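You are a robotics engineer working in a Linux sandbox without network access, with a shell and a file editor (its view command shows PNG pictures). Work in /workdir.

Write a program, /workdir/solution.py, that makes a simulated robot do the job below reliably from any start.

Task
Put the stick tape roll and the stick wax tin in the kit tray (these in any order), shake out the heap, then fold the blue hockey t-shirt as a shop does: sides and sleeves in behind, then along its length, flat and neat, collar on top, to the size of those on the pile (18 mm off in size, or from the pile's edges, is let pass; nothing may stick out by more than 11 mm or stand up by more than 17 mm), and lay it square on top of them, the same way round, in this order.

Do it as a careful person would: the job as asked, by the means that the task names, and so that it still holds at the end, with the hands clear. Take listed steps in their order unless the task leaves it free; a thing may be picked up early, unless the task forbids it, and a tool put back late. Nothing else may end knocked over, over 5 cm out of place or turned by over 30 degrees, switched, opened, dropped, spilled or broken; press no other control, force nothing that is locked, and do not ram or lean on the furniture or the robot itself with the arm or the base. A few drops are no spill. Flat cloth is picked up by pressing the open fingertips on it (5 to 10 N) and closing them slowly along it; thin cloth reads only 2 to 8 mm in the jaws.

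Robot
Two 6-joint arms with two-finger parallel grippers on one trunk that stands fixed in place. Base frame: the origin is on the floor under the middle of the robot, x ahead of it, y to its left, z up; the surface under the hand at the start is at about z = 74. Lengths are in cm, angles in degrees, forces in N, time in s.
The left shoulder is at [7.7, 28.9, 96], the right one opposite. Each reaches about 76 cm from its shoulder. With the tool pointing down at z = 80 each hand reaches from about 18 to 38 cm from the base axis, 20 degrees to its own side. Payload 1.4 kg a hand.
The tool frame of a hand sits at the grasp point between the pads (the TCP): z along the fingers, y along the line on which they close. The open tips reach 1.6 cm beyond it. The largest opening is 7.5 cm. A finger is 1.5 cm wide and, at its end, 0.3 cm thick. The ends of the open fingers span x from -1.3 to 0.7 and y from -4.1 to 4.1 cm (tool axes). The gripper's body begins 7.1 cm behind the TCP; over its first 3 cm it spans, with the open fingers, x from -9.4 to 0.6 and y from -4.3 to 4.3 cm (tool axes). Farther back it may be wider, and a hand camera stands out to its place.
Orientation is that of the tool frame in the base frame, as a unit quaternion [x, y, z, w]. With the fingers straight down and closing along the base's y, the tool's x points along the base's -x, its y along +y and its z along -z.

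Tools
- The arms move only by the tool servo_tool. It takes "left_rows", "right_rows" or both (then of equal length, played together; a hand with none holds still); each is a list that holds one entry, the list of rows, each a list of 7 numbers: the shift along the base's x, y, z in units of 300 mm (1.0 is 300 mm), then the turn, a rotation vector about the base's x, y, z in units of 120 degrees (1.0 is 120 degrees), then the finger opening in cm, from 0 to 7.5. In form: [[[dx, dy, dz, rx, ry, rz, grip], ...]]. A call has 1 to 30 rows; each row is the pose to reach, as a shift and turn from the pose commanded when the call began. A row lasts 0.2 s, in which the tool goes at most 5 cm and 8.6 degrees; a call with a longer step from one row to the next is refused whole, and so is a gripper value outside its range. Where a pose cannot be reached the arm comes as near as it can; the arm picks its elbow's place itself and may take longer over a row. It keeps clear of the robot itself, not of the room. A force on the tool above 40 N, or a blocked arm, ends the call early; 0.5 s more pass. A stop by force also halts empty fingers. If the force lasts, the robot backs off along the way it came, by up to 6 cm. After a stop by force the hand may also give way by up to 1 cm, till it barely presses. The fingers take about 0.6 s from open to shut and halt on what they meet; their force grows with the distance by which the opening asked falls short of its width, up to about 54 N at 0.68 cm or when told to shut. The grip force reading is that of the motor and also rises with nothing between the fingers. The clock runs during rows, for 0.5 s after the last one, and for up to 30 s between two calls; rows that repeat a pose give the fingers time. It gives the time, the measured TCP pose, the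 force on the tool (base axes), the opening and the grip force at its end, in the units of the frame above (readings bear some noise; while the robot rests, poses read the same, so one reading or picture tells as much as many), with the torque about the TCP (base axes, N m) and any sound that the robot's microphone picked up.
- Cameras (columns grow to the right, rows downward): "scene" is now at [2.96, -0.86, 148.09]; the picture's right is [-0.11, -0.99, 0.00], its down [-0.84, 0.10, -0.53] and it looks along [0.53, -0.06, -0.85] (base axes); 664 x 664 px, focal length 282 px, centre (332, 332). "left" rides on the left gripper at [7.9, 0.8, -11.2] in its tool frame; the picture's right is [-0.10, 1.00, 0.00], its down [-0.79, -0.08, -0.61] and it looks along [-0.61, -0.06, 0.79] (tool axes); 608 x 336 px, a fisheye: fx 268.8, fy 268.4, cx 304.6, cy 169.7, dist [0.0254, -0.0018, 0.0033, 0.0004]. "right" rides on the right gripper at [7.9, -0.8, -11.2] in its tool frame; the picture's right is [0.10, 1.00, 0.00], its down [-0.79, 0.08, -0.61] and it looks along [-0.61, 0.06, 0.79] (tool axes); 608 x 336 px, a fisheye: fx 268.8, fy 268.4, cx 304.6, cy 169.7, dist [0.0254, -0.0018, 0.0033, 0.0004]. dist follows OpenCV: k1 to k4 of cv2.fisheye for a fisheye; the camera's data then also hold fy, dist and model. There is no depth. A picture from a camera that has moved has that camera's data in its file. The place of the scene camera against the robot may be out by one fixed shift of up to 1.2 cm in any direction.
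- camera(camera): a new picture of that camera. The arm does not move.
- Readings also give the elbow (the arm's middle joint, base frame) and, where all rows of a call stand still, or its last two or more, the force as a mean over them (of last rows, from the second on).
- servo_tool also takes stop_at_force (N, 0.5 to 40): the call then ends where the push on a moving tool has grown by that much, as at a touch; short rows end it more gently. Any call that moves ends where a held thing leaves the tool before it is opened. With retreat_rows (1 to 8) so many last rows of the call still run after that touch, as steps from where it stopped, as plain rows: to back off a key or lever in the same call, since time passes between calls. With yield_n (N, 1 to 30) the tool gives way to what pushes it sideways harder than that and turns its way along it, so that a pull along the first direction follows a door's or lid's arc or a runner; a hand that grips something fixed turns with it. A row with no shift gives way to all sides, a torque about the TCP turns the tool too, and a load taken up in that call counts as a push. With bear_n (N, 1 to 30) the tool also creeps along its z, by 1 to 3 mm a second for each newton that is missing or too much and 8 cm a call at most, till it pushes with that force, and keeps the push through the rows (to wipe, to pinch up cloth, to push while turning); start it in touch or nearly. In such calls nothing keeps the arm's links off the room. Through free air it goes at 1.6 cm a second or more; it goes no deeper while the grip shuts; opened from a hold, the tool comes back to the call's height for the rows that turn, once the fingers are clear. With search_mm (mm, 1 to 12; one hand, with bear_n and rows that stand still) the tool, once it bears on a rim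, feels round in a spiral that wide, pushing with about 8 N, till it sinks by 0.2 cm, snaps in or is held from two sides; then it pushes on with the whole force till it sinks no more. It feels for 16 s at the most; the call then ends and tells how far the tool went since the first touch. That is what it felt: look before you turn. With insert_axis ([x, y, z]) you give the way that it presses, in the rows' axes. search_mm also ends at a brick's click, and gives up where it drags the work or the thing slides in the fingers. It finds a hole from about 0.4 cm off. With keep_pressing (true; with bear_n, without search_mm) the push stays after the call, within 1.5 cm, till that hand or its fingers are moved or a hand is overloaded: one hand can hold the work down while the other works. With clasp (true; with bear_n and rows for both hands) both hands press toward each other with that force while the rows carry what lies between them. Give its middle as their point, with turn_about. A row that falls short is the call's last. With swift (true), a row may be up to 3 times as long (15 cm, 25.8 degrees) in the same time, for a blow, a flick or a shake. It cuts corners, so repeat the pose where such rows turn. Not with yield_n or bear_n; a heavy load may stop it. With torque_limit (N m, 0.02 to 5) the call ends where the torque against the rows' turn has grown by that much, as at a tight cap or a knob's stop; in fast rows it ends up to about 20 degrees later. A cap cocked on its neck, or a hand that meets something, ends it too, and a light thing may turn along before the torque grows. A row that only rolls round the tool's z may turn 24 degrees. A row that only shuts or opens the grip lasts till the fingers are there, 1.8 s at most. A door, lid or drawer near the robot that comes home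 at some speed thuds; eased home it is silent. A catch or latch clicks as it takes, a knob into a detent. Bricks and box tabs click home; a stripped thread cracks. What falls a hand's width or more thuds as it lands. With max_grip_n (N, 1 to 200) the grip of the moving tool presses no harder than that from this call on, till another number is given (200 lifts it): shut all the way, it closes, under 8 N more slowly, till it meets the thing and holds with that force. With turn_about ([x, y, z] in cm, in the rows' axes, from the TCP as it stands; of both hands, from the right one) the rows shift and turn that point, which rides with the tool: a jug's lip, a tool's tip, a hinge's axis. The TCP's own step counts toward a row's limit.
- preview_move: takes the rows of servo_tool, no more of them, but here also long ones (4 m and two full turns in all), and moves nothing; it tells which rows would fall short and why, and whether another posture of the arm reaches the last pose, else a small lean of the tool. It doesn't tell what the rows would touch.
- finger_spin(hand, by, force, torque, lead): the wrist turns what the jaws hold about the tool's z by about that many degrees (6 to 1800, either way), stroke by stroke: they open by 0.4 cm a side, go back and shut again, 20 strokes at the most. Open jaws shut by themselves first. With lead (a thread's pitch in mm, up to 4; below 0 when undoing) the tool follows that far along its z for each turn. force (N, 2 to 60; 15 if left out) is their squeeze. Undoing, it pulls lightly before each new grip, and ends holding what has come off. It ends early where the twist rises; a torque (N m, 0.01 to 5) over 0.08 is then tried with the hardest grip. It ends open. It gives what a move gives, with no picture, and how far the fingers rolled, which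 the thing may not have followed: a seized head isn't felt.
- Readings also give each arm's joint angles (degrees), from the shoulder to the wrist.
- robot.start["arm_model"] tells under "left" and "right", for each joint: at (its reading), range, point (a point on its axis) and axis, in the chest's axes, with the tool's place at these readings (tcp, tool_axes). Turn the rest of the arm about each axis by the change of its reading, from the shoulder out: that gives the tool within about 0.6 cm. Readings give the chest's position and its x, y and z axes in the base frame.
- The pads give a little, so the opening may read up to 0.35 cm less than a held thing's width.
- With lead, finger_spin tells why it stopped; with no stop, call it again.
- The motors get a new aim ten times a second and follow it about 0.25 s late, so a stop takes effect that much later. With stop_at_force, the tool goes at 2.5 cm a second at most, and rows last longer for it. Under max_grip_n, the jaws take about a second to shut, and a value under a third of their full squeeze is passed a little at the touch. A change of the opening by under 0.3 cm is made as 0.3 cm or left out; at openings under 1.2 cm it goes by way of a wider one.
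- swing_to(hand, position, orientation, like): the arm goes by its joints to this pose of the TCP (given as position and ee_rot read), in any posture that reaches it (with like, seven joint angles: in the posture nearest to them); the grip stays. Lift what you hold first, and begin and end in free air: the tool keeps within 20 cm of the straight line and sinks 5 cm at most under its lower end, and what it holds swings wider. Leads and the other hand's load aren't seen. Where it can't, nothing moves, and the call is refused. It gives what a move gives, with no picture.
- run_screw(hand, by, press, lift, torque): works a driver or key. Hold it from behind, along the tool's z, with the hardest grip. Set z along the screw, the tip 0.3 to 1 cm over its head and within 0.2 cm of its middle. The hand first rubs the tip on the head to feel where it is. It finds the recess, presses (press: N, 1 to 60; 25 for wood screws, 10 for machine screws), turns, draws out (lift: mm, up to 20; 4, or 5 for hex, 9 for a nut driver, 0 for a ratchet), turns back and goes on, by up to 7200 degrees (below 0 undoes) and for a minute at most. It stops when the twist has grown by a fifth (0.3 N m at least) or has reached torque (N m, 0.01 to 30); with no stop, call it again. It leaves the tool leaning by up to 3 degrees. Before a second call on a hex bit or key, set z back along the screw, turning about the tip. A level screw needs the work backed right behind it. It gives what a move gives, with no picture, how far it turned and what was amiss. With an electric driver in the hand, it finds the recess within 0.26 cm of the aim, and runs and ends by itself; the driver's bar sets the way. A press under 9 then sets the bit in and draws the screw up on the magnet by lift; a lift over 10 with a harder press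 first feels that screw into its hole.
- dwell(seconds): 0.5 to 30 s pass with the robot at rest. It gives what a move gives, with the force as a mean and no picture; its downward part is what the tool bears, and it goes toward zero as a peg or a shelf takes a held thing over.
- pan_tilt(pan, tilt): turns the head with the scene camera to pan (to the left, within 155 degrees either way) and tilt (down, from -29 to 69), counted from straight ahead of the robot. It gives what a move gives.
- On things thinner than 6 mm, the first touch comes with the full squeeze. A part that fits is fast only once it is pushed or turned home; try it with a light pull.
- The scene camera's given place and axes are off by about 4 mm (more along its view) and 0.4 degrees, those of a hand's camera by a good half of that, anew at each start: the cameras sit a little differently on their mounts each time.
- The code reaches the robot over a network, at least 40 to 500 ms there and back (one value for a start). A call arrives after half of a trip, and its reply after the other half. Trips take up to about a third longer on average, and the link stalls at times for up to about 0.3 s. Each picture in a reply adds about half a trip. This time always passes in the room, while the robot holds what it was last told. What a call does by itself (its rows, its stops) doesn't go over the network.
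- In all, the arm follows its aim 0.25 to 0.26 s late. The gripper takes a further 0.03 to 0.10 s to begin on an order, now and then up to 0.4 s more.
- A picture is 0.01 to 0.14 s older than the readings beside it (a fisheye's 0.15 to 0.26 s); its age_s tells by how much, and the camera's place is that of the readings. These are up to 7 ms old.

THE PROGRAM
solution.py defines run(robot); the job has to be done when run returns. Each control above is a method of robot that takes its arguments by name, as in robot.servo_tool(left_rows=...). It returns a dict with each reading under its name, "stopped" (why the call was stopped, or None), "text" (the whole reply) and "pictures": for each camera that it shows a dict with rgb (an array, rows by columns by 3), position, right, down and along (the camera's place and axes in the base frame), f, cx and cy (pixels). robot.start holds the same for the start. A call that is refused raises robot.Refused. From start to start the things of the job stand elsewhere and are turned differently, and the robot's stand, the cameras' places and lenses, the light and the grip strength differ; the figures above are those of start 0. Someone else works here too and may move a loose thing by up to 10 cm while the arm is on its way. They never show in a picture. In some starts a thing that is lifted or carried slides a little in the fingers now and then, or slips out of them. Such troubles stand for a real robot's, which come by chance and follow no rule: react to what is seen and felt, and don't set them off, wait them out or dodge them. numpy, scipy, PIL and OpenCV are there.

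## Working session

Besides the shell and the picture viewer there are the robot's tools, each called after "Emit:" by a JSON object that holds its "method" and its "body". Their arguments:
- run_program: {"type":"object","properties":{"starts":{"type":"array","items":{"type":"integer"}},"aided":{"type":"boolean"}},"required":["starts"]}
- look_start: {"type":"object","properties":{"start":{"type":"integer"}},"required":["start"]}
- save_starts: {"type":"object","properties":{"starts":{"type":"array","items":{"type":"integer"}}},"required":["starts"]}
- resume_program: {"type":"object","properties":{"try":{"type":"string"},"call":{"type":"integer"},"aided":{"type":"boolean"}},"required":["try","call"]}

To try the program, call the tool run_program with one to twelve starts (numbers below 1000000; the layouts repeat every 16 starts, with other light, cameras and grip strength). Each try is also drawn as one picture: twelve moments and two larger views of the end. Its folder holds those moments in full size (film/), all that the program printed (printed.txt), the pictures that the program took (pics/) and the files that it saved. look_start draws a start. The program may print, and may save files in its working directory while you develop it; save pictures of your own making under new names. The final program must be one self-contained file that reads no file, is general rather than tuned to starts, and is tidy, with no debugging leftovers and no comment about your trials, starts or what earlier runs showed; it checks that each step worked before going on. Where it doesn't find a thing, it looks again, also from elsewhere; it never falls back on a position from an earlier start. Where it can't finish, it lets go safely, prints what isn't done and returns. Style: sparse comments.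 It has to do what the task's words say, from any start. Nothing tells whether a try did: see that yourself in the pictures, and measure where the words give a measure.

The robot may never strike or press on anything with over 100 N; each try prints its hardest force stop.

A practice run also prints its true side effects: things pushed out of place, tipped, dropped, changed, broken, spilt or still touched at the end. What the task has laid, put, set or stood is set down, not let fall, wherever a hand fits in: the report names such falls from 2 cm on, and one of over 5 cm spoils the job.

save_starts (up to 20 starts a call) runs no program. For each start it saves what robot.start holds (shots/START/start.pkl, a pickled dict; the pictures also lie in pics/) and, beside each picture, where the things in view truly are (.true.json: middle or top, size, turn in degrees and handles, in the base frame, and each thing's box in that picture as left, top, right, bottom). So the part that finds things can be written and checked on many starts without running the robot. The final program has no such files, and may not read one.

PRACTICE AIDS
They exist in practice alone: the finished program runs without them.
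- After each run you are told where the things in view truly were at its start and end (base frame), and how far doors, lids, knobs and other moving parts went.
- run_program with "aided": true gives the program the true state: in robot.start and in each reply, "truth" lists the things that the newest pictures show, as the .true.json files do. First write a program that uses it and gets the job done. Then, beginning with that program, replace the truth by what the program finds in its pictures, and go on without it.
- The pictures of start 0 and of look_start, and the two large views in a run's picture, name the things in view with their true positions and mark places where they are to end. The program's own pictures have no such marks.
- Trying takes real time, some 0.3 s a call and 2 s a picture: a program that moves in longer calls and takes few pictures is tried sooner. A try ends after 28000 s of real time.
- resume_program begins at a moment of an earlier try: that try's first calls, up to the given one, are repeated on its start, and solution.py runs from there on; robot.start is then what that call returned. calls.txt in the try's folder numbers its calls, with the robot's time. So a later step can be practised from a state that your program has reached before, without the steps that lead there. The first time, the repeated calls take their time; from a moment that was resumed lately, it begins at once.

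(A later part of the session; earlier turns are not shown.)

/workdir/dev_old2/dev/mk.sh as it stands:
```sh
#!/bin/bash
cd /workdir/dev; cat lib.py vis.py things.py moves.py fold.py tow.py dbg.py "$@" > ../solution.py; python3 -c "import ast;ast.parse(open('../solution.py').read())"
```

```bash
cd /workdir/dev; wc -l *.py; cat mk.sh; cat lib.py
```

```text
    24 all.py
    84 common.py
    81 dbg.py
    32 e1.py
     6 e2.py
    30 e3.py
    46 e4.py
   212 e5.py
   243 e6.py
    23 e7.py
    20 e8.py
    19 e9.py
    15 fin.py
    30 fitcol.py
    31 fitcol2.py
    17 fitcol3.py
    25 fitcol4.py
    37 fitcol5.py
    16 fitcol6.py
   248 fold.py
   180 heap.py
   387 lib.py
    70 main.py
     2 matplotlib_free.py
   141 mock.py
   150 moves.py
     3 o1.py
     3 o2.py
    42 probe.py
    15 probe2.py
    36 probe_old.py
    19 show.py
     3 sub.py
    13 t_things.py
     6 t_vis.py
   152 things.py
   101 tow.py
    18 util.py
    10 v1.py
     7 v2.py
   358 vis.py
  2955 total
#!/bin/bash
cd /workdir/dev; cat lib.py vis.py things.py moves.py fold.py heap.py tow.py dbg.py main.py "$@" > ../solution.py; python3 -c "import ast;ast.parse(open('../solution.py').read())"
"""Stows the tape roll and the wax tin, opens out and folds the t-shirt, and lays it on the pile."""
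import math
import numpy as np
import cv2
from scipy.optimize import least_squares
from scipy.spatial.transform import Rotation as Rot

SIDE = {'left': 1, 'right': -1}
OTHER = {'left': 'right', 'right': 'left'}
TABLE = 74.0
TIP = 1.6
UP = np.array([0.0, 0.0, 1.0])


class Trouble(Exception):
    """A step did not go as planned; the caller looks again."""


# ---------------------------------------------------------------- geometry

def norm(v):
    return np.linalg.norm(v, axis=-1)


def unit(v):
    v = np.asarray(v, float)
    return v / max(norm(v), 1e-9)


def rot(axis, deg):
    return Rot.from_rotvec(unit(axis) * math.radians(deg)).as_matrix()


def heading(v):
    return math.degrees(math.atan2(v[1], v[0]))


def dirv(deg):
    return np.stack([np.cos(np.radians(deg)), np.sin(np.radians(deg))], -1)


def wrap(a, period=360.0):
    return (a + period / 2) % period - period / 2


def beyond(value, limit):
    return np.maximum(value - limit, 0)


def xyz(p, z):
    p = np.asarray(p, float)
    return np.concatenate([p[..., :2], np.broadcast_to(np.asarray(z, float), p.shape[:-1])[..., None]], -1)


def through(points, step=4.0, n=None):
    """Evenly spaced points along a polyline, without its first."""
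    points = np.array(points, float)
    s = np.r_[0, np.cumsum(norm(np.diff(points, axis=0)))]
    n = n or max(1, math.ceil(s[-1] / step))
    return np.stack([np.interp(np.arange(1, n + 1) / n * s[-1], s, c) for c in points.T], 1)


def climb(score, start, spread, levels=5):
    q, step = np.array(start, float), np.array(spread, float)
    best = score(q)
    for _ in range(levels):
        for _ in range(12):
            before = best
            for move in np.concatenate([np.diag(step), -np.diag(step)]):
                value = score(q + move)
                if value > best:
                    q, best = q + move, value
            if best == before:
                break
        step /= 2
    return q, best


class Frame:
    """Axes on the table: a runs along the heading yaw, b to the left of it."""

    def __init__(self, origin, yaw):
        self.o, self.yaw, self.u, self.v = np.array(origin, float)[:2], yaw, dirv(yaw), dirv(yaw + 90)

    def __call__(self, a, b, height=None):
        p = self.o + np.multiply.outer(a, self.u) + np.multiply.outer(b, self.v)
        return p if height is None else xyz(p, TABLE + height)

    def local(self, p):
        d = np.asarray(p)[..., :2] - self.o
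        return np.stack([d @ self.u, d @ self.v], -1)


# ---------------------------------------------------------------- the arms' build

LIMITS = np.array([[-110, 110], [-88, 118], [2, 162], [-88, 88], [2, 178], [-118, 118]], float)
CAMERA = np.array([7.9, 0.0, -11.2])
GIRTH = np.array([6.0, 5.8, 4.6, 4.3, 4.5, 7.3, 4.0, 2.5, 2.0, 2.0, 9.2])


def base_of(hand):
    return np.array([6.0, 30.0 * SIDE[hand]])


def radial(hand, p):
    return heading(np.asarray(p)[:2] - base_of(hand))


def stretch_to(hand, p):
    return norm(np.asarray(p)[..., :2] - base_of(hand))


def tool(yaw, pitch=0.0):
    """Fingers down, facing yaw and closing across it; pitch leans the tips forward."""
    return rot(UP, yaw) @ rot([0, 1, 0], -pitch) @ np.diag([-1.0, 1.0, -1.0])


def yaw_of(R):
    """The heading that the tool would face if it were stood upright."""
    upright = rot(np.cross(R[:, 2], -UP), math.degrees(math.acos(np.clip(-R[2, 2], -1, 1)))) @ R
    return heading(-upright[:2, 0])


def ik(hand, p, R):
    """Joint angles, and by how much the arm could stretch farther."""
    wrist = np.asarray(p, float) - 4.4 * R[:, 0] - 16.7 * R[:, 2]
    turn = radial(hand, wrist)
    u, n = xyz(dirv(turn), 0), xyz(dirv(turn + 90), 0)
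    side = float(np.clip(R[:, 2] @ n, -1, 1))
    d = unit(R[:, 2] - side * n)
    pitch = (math.degrees(math.atan2(d @ u, d[2])) + 60) % 360 - 60
    fore = wrist - 7.35 * d - xyz(base_of(hand), 96)
    r, h = fore @ u - 2.0, fore[2]
    bend = math.acos(np.clip((r * r + h * h - 26.4 ** 2 - 25.22 ** 2) / (2 * 26.4 * 25.22), -1, 1))
    shoulder = math.degrees(math.atan2(r, h) - math.atan2(25.22 * math.sin(bend), 26.4 + 25.22 * math.cos(bend)))
    elbow = math.degrees(bend) + 13.76
    x0 = np.cross(n, d)
    roll = math.degrees(math.atan2(np.cross(x0, R[:, 0]) @ R[:, 2], x0 @ R[:, 0]))
    q = np.array([turn, shoulder, elbow, pitch - shoulder - elbow, 90 + math.degrees(math.asin(side)), roll])
    return q, 51.62 - math.hypot(r, h)


def chain(hand, q):
    """Shoulder, elbow, the two wrist joints, the TCP and the tool's axes."""
    u, n = xyz(dirv(q[0]), 0), xyz(dirv(q[0] + 90), 0)
    upper, fore, d = (math.sin(a) * u + math.cos(a) * UP for a in np.radians([q[1], q[1] + q[2] - 13.76, q[1:4].sum()]))
    joints = np.cumsum([xyz(base_of(hand), 96) + 2 * u, 26.4 * upper, 25.22 * fore, 7.35 * d], 0)
    z = math.sin(math.radians(q[4])) * d - math.cos(math.radians(q[4])) * n
    x = rot(z, q[5]) @ np.cross(n, d)
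    return joints, joints[3] + 16.7 * z + 4.4 * x, np.stack([x, np.cross(z, x), z], 1)


def skeleton(hand, p, R):
    """Centres of the balls, of radius GIRTH, that stand for the arm."""
    q = ik(hand, p, R)[0]
    shoulder, elbow, wrist, roll = chain(hand, q)[0]
    bracket = wrist - 24.5 * rot(xyz(dirv(q[0] + 90), 0), q[1] + q[2]) @ UP
    gripper = p + np.array([[-4.4, 0, -10], [-2.2, 0, -4.5], [0, 0, 0], CAMERA]) @ R.T
    return np.array([shoulder, elbow, (bracket + wrist) / 2, (bracket + 3 * wrist) / 4, wrist, roll, *gripper, bracket])


def gap_between(left, right):
    a, b = skeleton('left', *left[:2]), skeleton('right', *right[:2])
    return float((norm(a[:, None] - b) - GIRTH[:, None] - GIRTH).min())


def margin(hand, p, R):
    """Room left to the joints' ends and to the trunk, in degrees (a centimetre counts as four)."""
    q, slack = ik(hand, p, R)
    wrist, camera = np.abs(p + np.array([[-4.4, 0, -16.7], CAMERA]) @ R.T)
    trunk = min(norm(np.maximum(point - box, 0)) - radius for point, box, radius in
                ((wrist, (16.5, 41, 99), 7.5), (camera, (9, 36, 100), 2.5), (camera, (16.5, 14, 86), 3.5)))
    return min(4 * slack, 4 * trunk, float(np.minimum(q - LIMITS[:, 0], LIMITS[:, 1] - q).min()))


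def tip_pose(hand, tip, R, need=4.0):
    """The tool with its fingertips at tip, leaned for reach or off the trunk by as little as it takes."""
    axis, best = xyz(dirv(radial(hand, tip) - 90), 0), (-1e9, None)
    for off_trunk in range(0, 41, 5) if tip[0] < 34 else (0,):
        for lean in range(0, 96, 2) if stretch_to(hand, tip) > 33 else sorted(range(-40, 70, 2), key=abs):
            R2 = rot([0, 1, 0], off_trunk) @ rot(axis, lean) @ R
            pose = (tip - TIP * R2[:, 2], R2)
            room = margin(hand, *pose)
            if room >= need:
                return pose
            best = max(best, (room, pose), key=lambda b: b[0])
    return best[1]


def facing_within(hand, p, yaw):
    return tool(radial(hand, p) + np.clip(wrap(yaw - radial(hand, p)), -105, 105))


def leaned(hand, p, R, need=3.0):
    return tip_pose(hand, p + TIP * R[:, 2], R, need)[1]


def turn_between(Ra, Rb):
    return Rot.from_matrix(Rb @ Ra.T).as_rotvec()


def blend(a, b, t):
    return (a[0] + (b[0] - a[0]) * t, Rot.from_rotvec(turn_between(a[1], b[1]) * t).as_matrix() @ a[1],
            a[2] + (b[2] - a[2]) * t)


def steps_needed(a, b, step=4.8, turn=8.3):
    return max(1, math.ceil(norm(b[0] - a[0]) / step), math.ceil(np.degrees(norm(turn_between(a[1], b[1]))) / turn))


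def giving_way(hand, p, R, angle):
    """The pose leaned about the fingertips, with the wrist toward the hand's own side."""
    return tip_pose(hand, p + TIP * R[:, 2], rot([1, 0, 0], -SIDE[hand] * angle) @ R, 1.0) if angle > 0 else (p, R)


def kept_apart(rows):
    """Leans both tools wherever the arms would meet."""
    def leaning(i, angle):
        return {h: (*giving_way(h, *rows[h][i][:2], angle), rows[h][i][2]) for h in SIDE}

    n = len(rows['left'])
    need = np.array([next((a for a in range(0, 36, 4) if gap_between(**leaning(i, a)) > 2.2), 36) for i in range(n)])
    need = (need - 5 * np.abs(np.arange(n)[:, None] - np.arange(n))).max(1)
    fixed = [leaning(i, need[i]) for i in range(n)]
    return {h: [f[h] for f in fixed] for h in SIDE}


# ---------------------------------------------------------------- moving

class Arms:
    """Keeps the commanded poses. A row is (TCP, tool axes, opening) in the base frame."""

    def __init__(self, robot):
        self.robot, self.last = robot, robot.start
        self.cmd = {h: self.pose(h) for h in SIDE}
        self.grip = {h: min(7.5, round(self.width(h), 1)) for h in SIDE}
        self.unsure = {h: True for h in SIDE}
        self.offset = {h: np.zeros(2) for h in SIDE}
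        self.floor = {h: 0.3 for h in SIDE}
        self.white = {}
        self.edge, self.tray, self.pile = BOX[0], None, None

    def pose(self, hand):
        return np.array(self.last[hand + '_position'], float), Rot.from_quat(self.last[hand + '_ee_rot']).as_matrix()

    def pos(self, hand):
        return self.pose(hand)[0]

    def width(self, hand):
        return self.last[hand + '_width']

    def now(self, hand):
        return (*self.cmd[hand], self.grip[hand])

    def tip(self, hand):
        return self.cmd[hand][0] + TIP * self.cmd[hand][1][:, 2]

    def felt_tip(self, hand):
        p, R = self.pose(hand)
        return p + TIP * R[:, 2]

    def play(self, rows, **options):
        """Plays rows (hand -> list) and tells whether they ran to their end."""
        n = max(len(r) for r in rows.values())
        rows = {h: [self.now(h)] + r + r[-1:] * (n - len(r)) for h, r in rows.items()}
        k = 3 if options.get('swift') else 1
        fine = {h: [] for h in rows}
        for i in range(n):
            m = max(steps_needed(r[i], r[i + 1], 4.8 * k, 8.3 * k) for r in rows.values())
            for h, r in rows.items():
                fine[h] += [blend(r[i], r[i + 1], (j + 1) / m) for j in range(m)]
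        total = len(fine[h])
        for i in range(0, total, 30):
            args = {h + '_rows': [[[*((p - self.cmd[h][0]) / 30).tolist(),
                                    *(np.degrees(turn_between(self.cmd[h][1], R)) / 120).tolist(),
                                    float(np.clip(g, 0, 7.5))] for p, R, g in r[i:i + 30]]] for h, r in fine.items()}
            self.last = self.robot.servo_tool(**args, **options)
            cut = bool(self.last['stopped']) or any('out of reach' in key for key in self.last)
            if cut: log('   !', self.last['stopped'], [(k, self.last[k]) for k in self.last if 'out of reach' in k])  # DEV
            for h, r in fine.items():
                p, R, self.grip[h] = r[i:i + 30][-1]
                self.cmd[h] = (np.array(p, float), R)
                if cut:
                    self.cmd[h], self.unsure[h] = self.pose(h), True
                elif 'bear_n' in options:
                    self.cmd[h], self.unsure[h] = (self.pos(h), R), True
                elif self.unsure[h] and i + 30 >= total and p[2] > TABLE + 6:
                    self.cmd[h], self.unsure[h] = self.pose(h), False
            if cut:
                return False
        return True

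    def line(self, hand, p=None, R=None, grip=None, n=1, step=4.5, start=None):
        a = start or self.now(hand)
        b = (a[0] if p is None else np.asarray(p, float), a[1] if R is None else R, a[2] if grip is None else grip)
        n = max(n, steps_needed(a, b, step))
        return [(*blend(a, b, (i + 1) / n)[:2], b[2]) for i in range(n)]

    def move(self, hand, p=None, R=None, grip=None, n=1, **options):
        return self.play({hand: self.line(hand, p, R, grip, n)}, **options)

    def swing(self, hand, start, p, R, grip):
        """Rows that go round the arm's base, by way of its joint angles."""
        qa, qb = ik(hand, *start[:2])[0], ik(hand, p, R)[0]
        ea, eb = start[0] - chain(hand, qa)[1], p - chain(hand, qb)[1]
        way = []
        for t in np.arange(1, 60) / 60:
            _, at, axes = chain(hand, qa + (qb - qa) * t)
            at = at + ea * (1 - t) + eb * t
            way.append((xyz(at, max(at[2], min(start[0][2], p[2]))), axes, grip))
        way.append((p, R, grip))
        rows = [start]
        for a, b in zip(way, way[1:]):
            if steps_needed(rows[-1], b) > 1:
                rows.append(a)
        return [(at, leaned(hand, at, axes, 1.0), grip) for at, axes, _ in rows[1:]] + way[-1:]

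    def route(self, hand, p, R, grip=None, clear=TABLE + 11):
        """Up, across at a safe height, and down to the pose."""
        rows = [self.now(hand)]
        p0, R0, grip0 = rows[0]
        if p0[2] < clear - 1:
            rows += self.line(hand, xyz(p0, clear), leaned(hand, xyz(p0, clear), R0))
        over = xyz(p, max(p[2], clear))
        rows += self.swing(hand, rows[-1], over, leaned(hand, over, R) if p[2] < clear else R, grip0 if grip is None else grip)
        if p[2] < clear:
            rows += self.line(hand, p, R, start=rows[-1], step=3.5)
        return rows[1:]

    def together(self, ways):
        """Plays the hands' rows, holding one back for as long as it takes to keep the arms apart."""
        def delayed(rows):
            late = {h: [self.now(h)] * max(rows * SIDE[h], 0) + ways[h] for h in SIDE}
            n = max(map(len, late.values()))
            return {h: way + way[-1:] * (n - len(way)) for h, way in late.items()}

        def worth(rows):
            return min(3.0, *map(gap_between, *delayed(rows).values())) - 0.01 * abs(rows)

        return self.play(delayed(max(range(-20, 21, 4), key=worth)) if len(ways) == 2 else ways)

    def travel(self, goals, clear=TABLE + 11):
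        if not self.together({h: self.route(h, *goal, clear=clear) for h, goal in goals.items()}):
            raise Trouble('an arm did not get there')

    def aside(self, hand, angle=50):
        return xyz(base_of(hand) + 29 * dirv(angle * SIDE[hand]), 94), tool(angle * SIDE[hand])

    def park(self, *hands, angle=50):
        away = [h for h in hands or SIDE if norm(self.cmd[h][0] - self.aside(h, angle)[0]) > 3]
        if away:
            self.together({h: self.route(h, *self.aside(h, angle)) for h in away})

    def trace(self, hand, tips, R=None):
        """Rows that take the fingertips through tips while the tool turns evenly to R."""
        R0 = self.cmd[hand][1]
        R = tool(yaw_of(R0)) if R is None else R
        here, there = radial(hand, self.cmd[hand][0]), radial(hand, tips[-1])
        yaws = [here + wrap(yaw_of(R0) - here), there + wrap(yaw_of(R) - there)]
        leans = [turn_between(tool(yaw), axes) for yaw, axes in zip(yaws, (R0, R))]
        rows = []
        for t, tip in zip(np.arange(1, len(tips) + 1) / len(tips), tips):
            lean = Rot.from_rotvec(leans[0] * (1 - t) + leans[1] * t).as_matrix()
            rows.append((*tip_pose(hand, np.asarray(tip, float), lean @ tool(yaws[0] * (1 - t) + yaws[1] * t)), self.grip[hand]))
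        return rows

    def glide(self, paths, step=3.5, **options):
        """paths: hand -> (way points of the fingertips, tool axes at the end or None for upright)."""
        ways = {h: [self.tip(h), *points] for h, (points, _) in paths.items()}
        n = max(len(through(way, step)) for way in ways.values())
        rows = {h: self.trace(h, through(ways[h], n=n), R) for h, (_, R) in paths.items()}
        return self.play(kept_apart(rows) if len(rows) == 2 else rows, **options)

    def picture(self, camera):
        reply = self.robot.camera(camera=camera)
        self.truth = reply.get('truth')  # DEV
        return reply['pictures'][camera]

    def scene(self):
        view = View(self.picture('scene'), arms={h: self.pose(h) for h in SIDE}, white=self.white.get('scene'))
        self.white['scene'] = view.white
        return view

    def close_up(self, hand):
        view = View(self.picture(hand), fingers=(*self.pose(hand), self.width(hand)), white=self.white.get(hand))
        self.white[hand] = view.white
        return view
```

```bash
cd /workdir/dev; cat vis.py
```

```text
# ---------------------------------------------------------------- seeing

RES = 0.25
BOX = (8.0, 100.0, -110.0, 60.0)
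GRID = np.stack(np.broadcast_arrays(np.arange(BOX[1], BOX[0], -RES)[:, None], np.arange(BOX[3], BOX[2], -RES)[None, :]), -1)
RING = dirv(np.arange(0, 360, 15))
FINGER = ((1.7, (-1.4, 0.6), (-0.25, 0.5)), (-4.5, (-5.5, 0.7), (-0.3, 2.2)), (-7.1, (-7.0, 0.7), (-0.3, 2.2)))


def to_cell(p):
    p = np.asarray(p, float)
    return np.stack([(BOX[3] - p[..., 1]) / RES, (BOX[1] - p[..., 0]) / RES], -1)


def to_base(c):
    c = np.asarray(c, float)
    return np.stack([BOX[1] - c[..., 1] * RES, BOX[3] - c[..., 0] * RES], -1)


def sample(img, uv, border=0):
    uv = np.asarray(uv, np.float32)
    flat = uv.reshape(-1, uv.shape[-2], 2)
    out = cv2.remap(img.astype(np.float32), flat[..., 0].copy(), flat[..., 1].copy(), cv2.INTER_LINEAR, borderValue=border)
    return out.reshape(uv.shape[:-1] + img.shape[2:])


def disc(r):
    return cv2.getStructuringElement(cv2.MORPH_ELLIPSE, (2 * r + 1, 2 * r + 1))


def grown(mask, r):
    return (cv2.dilate if r > 0 else cv2.erode)(mask.astype(np.uint8), disc(abs(r))) > 0


def closed(mask, r):
    return grown(grown(mask, r), -r)


def opened(mask, r):
    return grown(grown(mask, -r), r)


def blobs(mask):
    n, labels, stats, _ = cv2.connectedComponentsWithStats(mask.astype(np.uint8))
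    return [labels == i for i in sorted(range(1, n), key=lambda i: -stats[i, 4])[:12]]


def contours(mask):
    return cv2.findContours(mask.astype(np.uint8), cv2.RETR_EXTERNAL, cv2.CHAIN_APPROX_NONE)[0]


def filled(mask):
    return cv2.drawContours(np.zeros(mask.shape, np.uint8), contours(mask), -1, 1, -1) > 0


def area(mask):
    return float(mask.sum()) * RES ** 2


def outside_by(mask):
    """Distance of each cell from the mask's outline in cm, below 0 within it."""
    far = [cv2.distanceTransform(m.astype(np.uint8), cv2.DIST_L2, 5) for m in (~mask, mask)]
    return (far[0] - far[1] + mask - 0.5) * RES


class View:
    """A picture, its colours taken relative to the table's and sorted into the things of the job."""

    def __init__(self, pic, arms=None, fingers=None, white=None):
        self.pic = pic
        img = cv2.GaussianBlur(pic['rgb'].astype(np.float32), (0, 0), 0.7)
        hidden = self.behind_fingers(*fingers) if fingers else self.behind_arms(arms or {})
        top = sample(img * ~hidden[..., None], self.pixel(xyz(GRID[60:280:4, ::4], TABLE))).reshape(-1, 3)
        pale = top[(top.min(1) > 0.62 * top.max(1)) & (top.max(1) > 70)]
        if len(pale) > 60:
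            white = np.median(pale[pale.sum(1) >= np.percentile(pale.sum(1), 40)], axis=0)
        self.white = np.full(3, 180.0) if white is None else white
        self.colour = img / self.white.astype(np.float32)
        r, g, b = np.moveaxis(self.colour, -1, 0)
        hi, lo = self.colour.max(-1), self.colour.min(-1)
        self.masks = {
            'blue': (b > 1.5 * r + 0.02) & (b > 1.27 * g),
            'teal': (g > 1.08 * r + 0.06) & (b < 1.2 * g) & (b > 0.7 * g) & ~hidden,
            'yellow': (b < 0.55 * g) & (g > 0.62 * r) & (r > 0.45),
            'red': (r > 1.7 * g + 0.03) & (r > 1.7 * b),
            'dark': (hi < 0.45) & (b < 1.35 * r + 0.02) & (r < 1.7 * g + 0.03) & ~hidden,
            'pale': (lo > 0.55) & (lo > 0.78 * hi) & ~hidden,
            'seen': ~hidden}

    def pixel(self, P):
        pic = self.pic
        x, y, z = ((np.asarray(P, float) - pic['position']) @ pic[axis] for axis in ('right', 'down', 'along'))
        scale = 1 / np.maximum(z, 1.0)
        if pic.get('model') == 'fisheye':
            r = np.maximum(np.hypot(x, y), 1e-9)
            t = np.arctan2(r, z)
            scale = t * (1 + sum(k * t ** (2 * i + 2) for i, k in enumerate(pic['dist']))) / r
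        return np.stack([pic['cx'] + pic['f'] * x * scale, pic['cy'] + pic.get('fy', pic['f']) * y * scale], -1) - 0.5

    def covered(self, corners):
        out = np.zeros(self.pic['rgb'].shape[:2], np.uint8)
        return cv2.fillConvexPoly(out, cv2.convexHull(np.round(self.pixel(corners)).astype(np.int32)), 1) > 0

    def behind_arms(self, arms):
        out = np.zeros(self.pic['rgb'].shape[:2], bool)
        for hand, pose in arms.items():
            balls = []
            for centre, r in zip(skeleton(hand, *pose), np.minimum(GIRTH, 5.0) + 1.0):
                across = unit(np.cross(centre - self.pic['position'], self.pic['down']))
                balls.append(centre + r * RING @ [across, unit(np.cross(centre - self.pic['position'], across))])
            for i, j in ((0, 1), (1, 4), (10, 4), (4, 5), (5, 6), (6, 8), (6, 9)):
                out |= self.covered(np.concatenate([balls[i], balls[j]]))
        return out

    def behind_fingers(self, p, R, opening):
        body = [(x, y, z) for x, z in ((-9.4, -6.8), (0.8, -6.8), (0.8, -12.0)) for y in np.linspace(-5, 5, 7)]
        out = self.covered(p + np.array(body) @ R.T)
        for s in (-1, 1):
            finger = [(x, s * (opening / 2 + t), z) for z, xs, ts in FINGER for x in xs for t in ts]
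            out |= self.covered(p + np.array(finger) @ R.T)
        v, u = np.indices(out.shape)
        return out | (np.hypot(u - self.pic['cx'], v - self.pic['cy']) > 1.08 * self.pic['f'])

    def plan(self, name, z=TABLE):
        """A mask seen from above, for things at the height z."""
        return sample(self.masks[name], self.pixel(xyz(GRID, z))) > 0.5

    def cloth(self, height=0.6):
        parts = blobs(opened(self.plan('blue', TABLE + height), 1))
        if not parts or area(parts[0]) < 30:
            raise Trouble('the blue t-shirt is not in view')
        return filled(parts[0])

    def fit_solid(self, inside, shape, start, spread, outside=None):
        """Moves a convex solid, shape(parameters) -> corners, till its silhouette covers the inside pixels best."""
        gain = inside.astype(np.float32) - (self.masks['pale'] & ~inside if outside is None else outside)

        def silhouette(q):
            return cv2.convexHull(self.pixel(shape(q)).astype(np.float32))[:, 0]

        def score(q):
            hull = silhouette(q)
            lo = np.clip(np.floor(hull.min(0)).astype(int) - 1, 0, gain.shape[::-1])
            hi = np.clip(np.ceil(hull.max(0)).astype(int) + 2, 0, gain.shape[::-1])
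            if min(hi - lo) < 2:
                return -1e9
            m = np.zeros((hi - lo)[::-1] * 3, np.uint8)
            cv2.fillConvexPoly(m, np.round(((hull - lo) * 3 + 1) * 16).astype(np.int32), 255, shift=4)
            m = cv2.resize(m, None, fx=1 / 3, fy=1 / 3, interpolation=cv2.INTER_AREA)
            return float((m * gain[lo[1]:hi[1], lo[0]:hi[0]]).sum()) / 255

        q, best = climb(score, start, spread)
        return q, best / max(cv2.contourArea(silhouette(q)), 1.0)


ROUND = {'tape roll': ('dark', 5.7), 'wax tin': ('teal', 5.0)}
ROUND_TOP = TABLE + 2.5
TRAY = (18.0, 13.0)
PILE = (23.4, 20.4)
PILE_TOP = 4.1


def box_corners(F, size, heights):
    return np.array([F(a * size[0] / 2, b * size[1] / 2, h) for a in (-1, 1) for b in (-1, 1) for h in heights])


def distance_to_box(F, size, p):
    d = np.abs(F.local(p)) - np.array(size) / 2
    return norm(np.maximum(d, 0)) + np.minimum(d.max(-1), 0)


def find_round(view, name, edge, near=None):
    colour, size = ROUND[name]
    heights = (ROUND_TOP - 0.8 if colour == 'teal' else TABLE, ROUND_TOP)
    mask = view.plan(colour, ROUND_TOP - 0.6) & (GRID[..., 0] > edge + 0.5)
    if near is not None:
        mask &= norm(GRID - near) < 18

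    def solid(q, extra=0.0):
        return np.concatenate([xyz(q + RING * (size / 2 + extra), z) for z in heights])

    found = []
    for m in blobs(opened(filled(closed(mask, 4)), 2)):
        if 0.3 < area(m) / (math.pi * size ** 2 / 4) < 4:
            inside = filled(closed(view.masks[colour] & view.covered(solid(GRID[m].mean(0), 3.0)), 3))
            q, cover = view.fit_solid(inside, solid, GRID[m].mean(0), (0.5, 0.5))
            around = inside[view.covered(solid(q, 2.0)) & ~view.covered(solid(q, 0.8))]
            found.append((cover - around.sum() / max(len(around), 1), tuple(q)))
    return np.array(max(found)[1]) if found and max(found)[0] > 0.45 else None


def find_tray(view, edge, near=None):
    mask = view.plan('yellow', TABLE + 2) & (GRID[..., 0] > edge)
    mask &= GRID[..., 1] < 45 if near is None else norm(GRID - near.o) < 24
    parts = [m for m in blobs(mask) if area(m) > 4]
    if sum(map(area, parts)) < 50:
        return None
    c = np.concatenate([GRID[m] for m in parts if norm(GRID[m].mean(0) - GRID[parts[0]].mean(0)) < 16]).mean(0)
    starts = [(*c, a) for a in range(0, 180, 30)] if near is None else [(*near.o, near.yaw), (*c, near.yaw)]
    fits = [view.fit_solid(view.masks['yellow'], lambda q: box_corners(Frame(q, q[2]), TRAY, (0, 3.5)), s, (1.5, 1.5, 8))
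            for s in starts]
    q = max(fits, key=lambda f: f[1])[0]
    return Frame(q, q[2])


def find_pile(view):
    """The middle of the top t-shirt, heading toward its collar: the print is widest at that end."""
    parts = blobs(opened(view.plan('red', TABLE + PILE_TOP), 2))
    if not parts or area(filled(parts[0])) < 300:
        return None
    top = filled(parts[0])
    corners = cv2.boxPoints(cv2.minAreaRect(GRID[top].astype(np.float32)))
    axes = [Frame(GRID[top].mean(0), heading(corners[1] - corners[0]) + k) for k in (0, 90, 180, 270)]
    motif = GRID[grown(top, -6) & ~view.plan('red', TABLE + PILE_TOP)]
    if len(motif) < 50:
        return None

    def widening(F):
        a, b = F.local(motif).T
        return np.corrcoef(a, np.abs(b - b.mean()))[0, 1] + a.mean() / 5

    F = max(axes, key=widening)
    inside = filled(view.masks['red'] & view.covered(box_corners(F, (30, 30), (0, PILE_TOP))))
    q, _ = view.fit_solid(inside, lambda q: box_corners(Frame(q, q[2]), PILE, (PILE_TOP - 1.5, PILE_TOP - 0.4)),
                          (*F.o, F.yaw), (0.6, 0.6, 3))
    return Frame(q, wrap(q[2]))


def find_edge(view):
    """x of the table's front edge."""
    top = (view.plan('pale') | view.plan('blue'))[:, np.abs(GRID[0, :, 1] + 7) < 20].mean(1)
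    return float(GRID[np.argmax((top < 0.3) & (GRID[:, 0, 0] < 40)), 0, 0]) + 1.0


HALF_SHIRT = np.array([(0, 18.25), (29.3, 18.2), (28, 21.8), (38.6, 27.4), (45.2, 14.8), (49.7, 5.7)])
SHIRT = np.concatenate([HALF_SHIRT, [(48.4, 0)], HALF_SHIRT[::-1] * [1, -1]])
MIDDLE = 24.8


def drawn(polygon):
    cells = np.round(to_cell(polygon) * 16).astype(np.int32)
    return cv2.fillPoly(np.zeros(GRID.shape[:2], np.uint8), [cells], 1, shift=4) > 0


def fit_shirt(mask, folded=0, near=None, seen=True):
    """The frame at the middle of the hem, heading toward the collar, and the outlines' mean distance.

    folded names the side that is turned in: 1 for the left, -1 for the right."""
    field, centre = np.where(seen, outside_by(mask), 0.5), GRID[mask].mean(0)
    rim = through([*SHIRT, SHIRT[0]], 1.0) - [MIDDLE, 0]
    rim = rim[folded * rim[:, 1] < 7]

    def score(q):
        return -np.abs(sample(field, to_cell(Frame(q, q[2])(*rim.T)), 9)).mean()

    yaws = range(-180, 180, 10) if near is None else near + np.arange(-20, 21, 5)
    q, best = climb(score, max(((*(centre + 4 * folded * dirv(a + 90)), a) for a in yaws), key=score), (1, 1, 4))
    return Frame(Frame(q, q[2])(-MIDDLE, 0), q[2]), -best


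def corners_of(mask):
    """Where the outline juts out, the sharpest first."""
    rim = max(contours(mask), key=len)[:, 0]
    share = cv2.GaussianBlur(mask.astype(np.float32), (0, 0), 1.8 / RES)[rim[:, 1], rim[:, 0]]
    rim, found = to_base(rim), []
    for i in np.argsort(share):
        if share[i] < 0.44 and share[i] <= share[norm(rim - rim[i]) < 2].min() and all(norm(rim[i] - p) > 3 for p in found):
            found.append(rim[i])
    return found


def inward_at(mask, p):
    return unit(GRID[mask & (norm(GRID - p) < 5)].mean(0) - p)


def free_sides(mask, seen, held=()):
    """Stretches of the outline that run from a hem corner by the armpit to a sleeve's tip: (misfit, corner, tip)."""
    field, corners, found = outside_by(mask), corners_of(mask), []
    model = through(HALF_SHIRT[:5], 1.0)[3:-9] - HALF_SHIRT[0]
    inner = through([(6, 15), (32, 15), (35.5, 22.5)], 2.0) - HALF_SHIRT[0]
    for hem, tip, s in ((hem, tip, s) for hem in (*corners, *held) for tip in corners for s in (1, -1)):
        reach = (HALF_SHIRT[3] - HALF_SHIRT[0]) * [1, s]
        F, scale = Frame(hem, heading(tip - hem) - heading(reach)), norm(tip - hem) / norm(reach)
        if 0.78 < scale < 1.08:
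            on, within = (to_cell(F(*(points * [scale, s * scale]).T)) for points in (model, inner))
            off = np.where(sample(seen, on) > 0.5, np.minimum(np.abs(sample(field, on, 9)), 4), 1.0)
            hollow = np.clip(sample(field, within, 9) + 1, 0, 4) * sample(seen, within)
            found.append((float(off.mean() + hollow.mean() + 2 * beyond(0.93, scale)), hem, tip))
    return sorted(found, key=lambda f: f[0])


def print_area(view, mask, height=0.6):
    return area(grown(mask, -3) & ~view.plan('blue', TABLE + height) & view.plan('seen', TABLE + height))


def oblong(points, yaw):
    """The frame at the middle of the near end, the length, and the two sides' offsets at nine stations."""
    for _ in range(3):
        F = Frame(points.mean(0), yaw)
        a, b = F.local(points).T
        lo, hi = np.percentile(a, [1, 99])
        stations = lo + (hi - lo) * np.linspace(0.1, 0.9, 9)
        sides = np.array([np.percentile(b[np.argsort(np.abs(a - t))[:300]], [0, 100]) for t in stations])
        slope, mid = np.polyfit(stations, sides.mean(1), 1)
        yaw += math.degrees(math.atan(slope))
    lanes = mid + np.linspace(-0.4, 0.4, 9) * np.median(np.diff(sides))
    lo, hi = np.median([np.percentile(a[np.argsort(np.abs(b - t))[:400]], [0, 100]) for t in lanes], 0)
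    return Frame(F(lo, mid), yaw), hi - lo, sides - mid


def cloth_ends(view, starts, way, height, far):
    """How far the cloth goes from each start along the direction way; nan where its outline is not in view."""
    out = np.arange(-4, far, 0.1)
    uv = view.pixel(xyz(starts[:, None] + out[:, None] * way, TABLE + height))
    blue, seen = (sample(view.masks[name], uv) > 0.5 for name in ('blue', 'seen'))
    ends = len(out) - np.argmax(blue[:, ::-1], 1)
    return np.array([out[i] if 5 < i < len(out) - 6 and row[i - 3:i + 6].all() else np.nan for i, row in zip(ends, seen)])


def middling(values, least=2):
    values = values[~np.isnan(values)]
    return float(np.median(values)) if len(values) >= least else None


def fit_packet(view, guess, size, ground):
    """The middle of the folded t-shirt, which lies over the heights ground(points)."""
    rim = through(np.array([(1, 1), (1, -1), (-1, -1), (-1, 1), (1, 1)]) * np.array(size) / 2, 3.0)

    def solid(q):
        points = Frame(q, q[2])(*rim.T)
        return np.concatenate([xyz(points, TABLE + ground(points) + h) for h in (0.7, 1.6)])

    inside = filled(view.masks['blue'])
    q, cover = max((view.fit_solid(inside, solid, (*guess.o, guess.yaw + d), (1.5, 1.5, 5), ~inside & view.masks['seen'])
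                    for d in (-12, 0, 12)), key=lambda f: f[1])
    return Frame(q, q[2]), cover


def shift_of_outline(view, mask, at, guess, height):
    """How far the hand's camera sees the cloth's outline near at from where the mask has it, and the misfit."""
    blue = view.plan('blue', TABLE + height)
    rim = GRID[blue & ~grown(blue, -1) & grown(view.plan('seen', TABLE + height), -2) & grown(opened(~blue, 3), 2)]
    rim = rim[norm(rim - at - guess) < 13]
    if len(rim) < 20:
        return guess, 9.0
    field, weight = outside_by(mask), np.exp(-norm(rim - at - guess) ** 2 / 60)

    def misfit(q):
        moved = Frame(at, q[2])(*((rim - at - q[:2]) * (1 + q[3])).T)
        return float(np.minimum(np.abs(sample(field, to_cell(moved), 9) + RES / 2), 1.5) @ weight / weight.sum())

    def score(q):
        return -misfit(q) - 0.01 * norm(q[:2] - guess) ** 2 - 0.003 * q[2] ** 2 - 10 * q[3] ** 2

    q, _ = max((climb(score, (*(guess + d), 0, 0), (0.5, 0.5, 2, 0.03), 4) for d in (0, *RING[::4] * 1.6)), key=lambda f: f[1])
    return q[:2], misfit(q)
```

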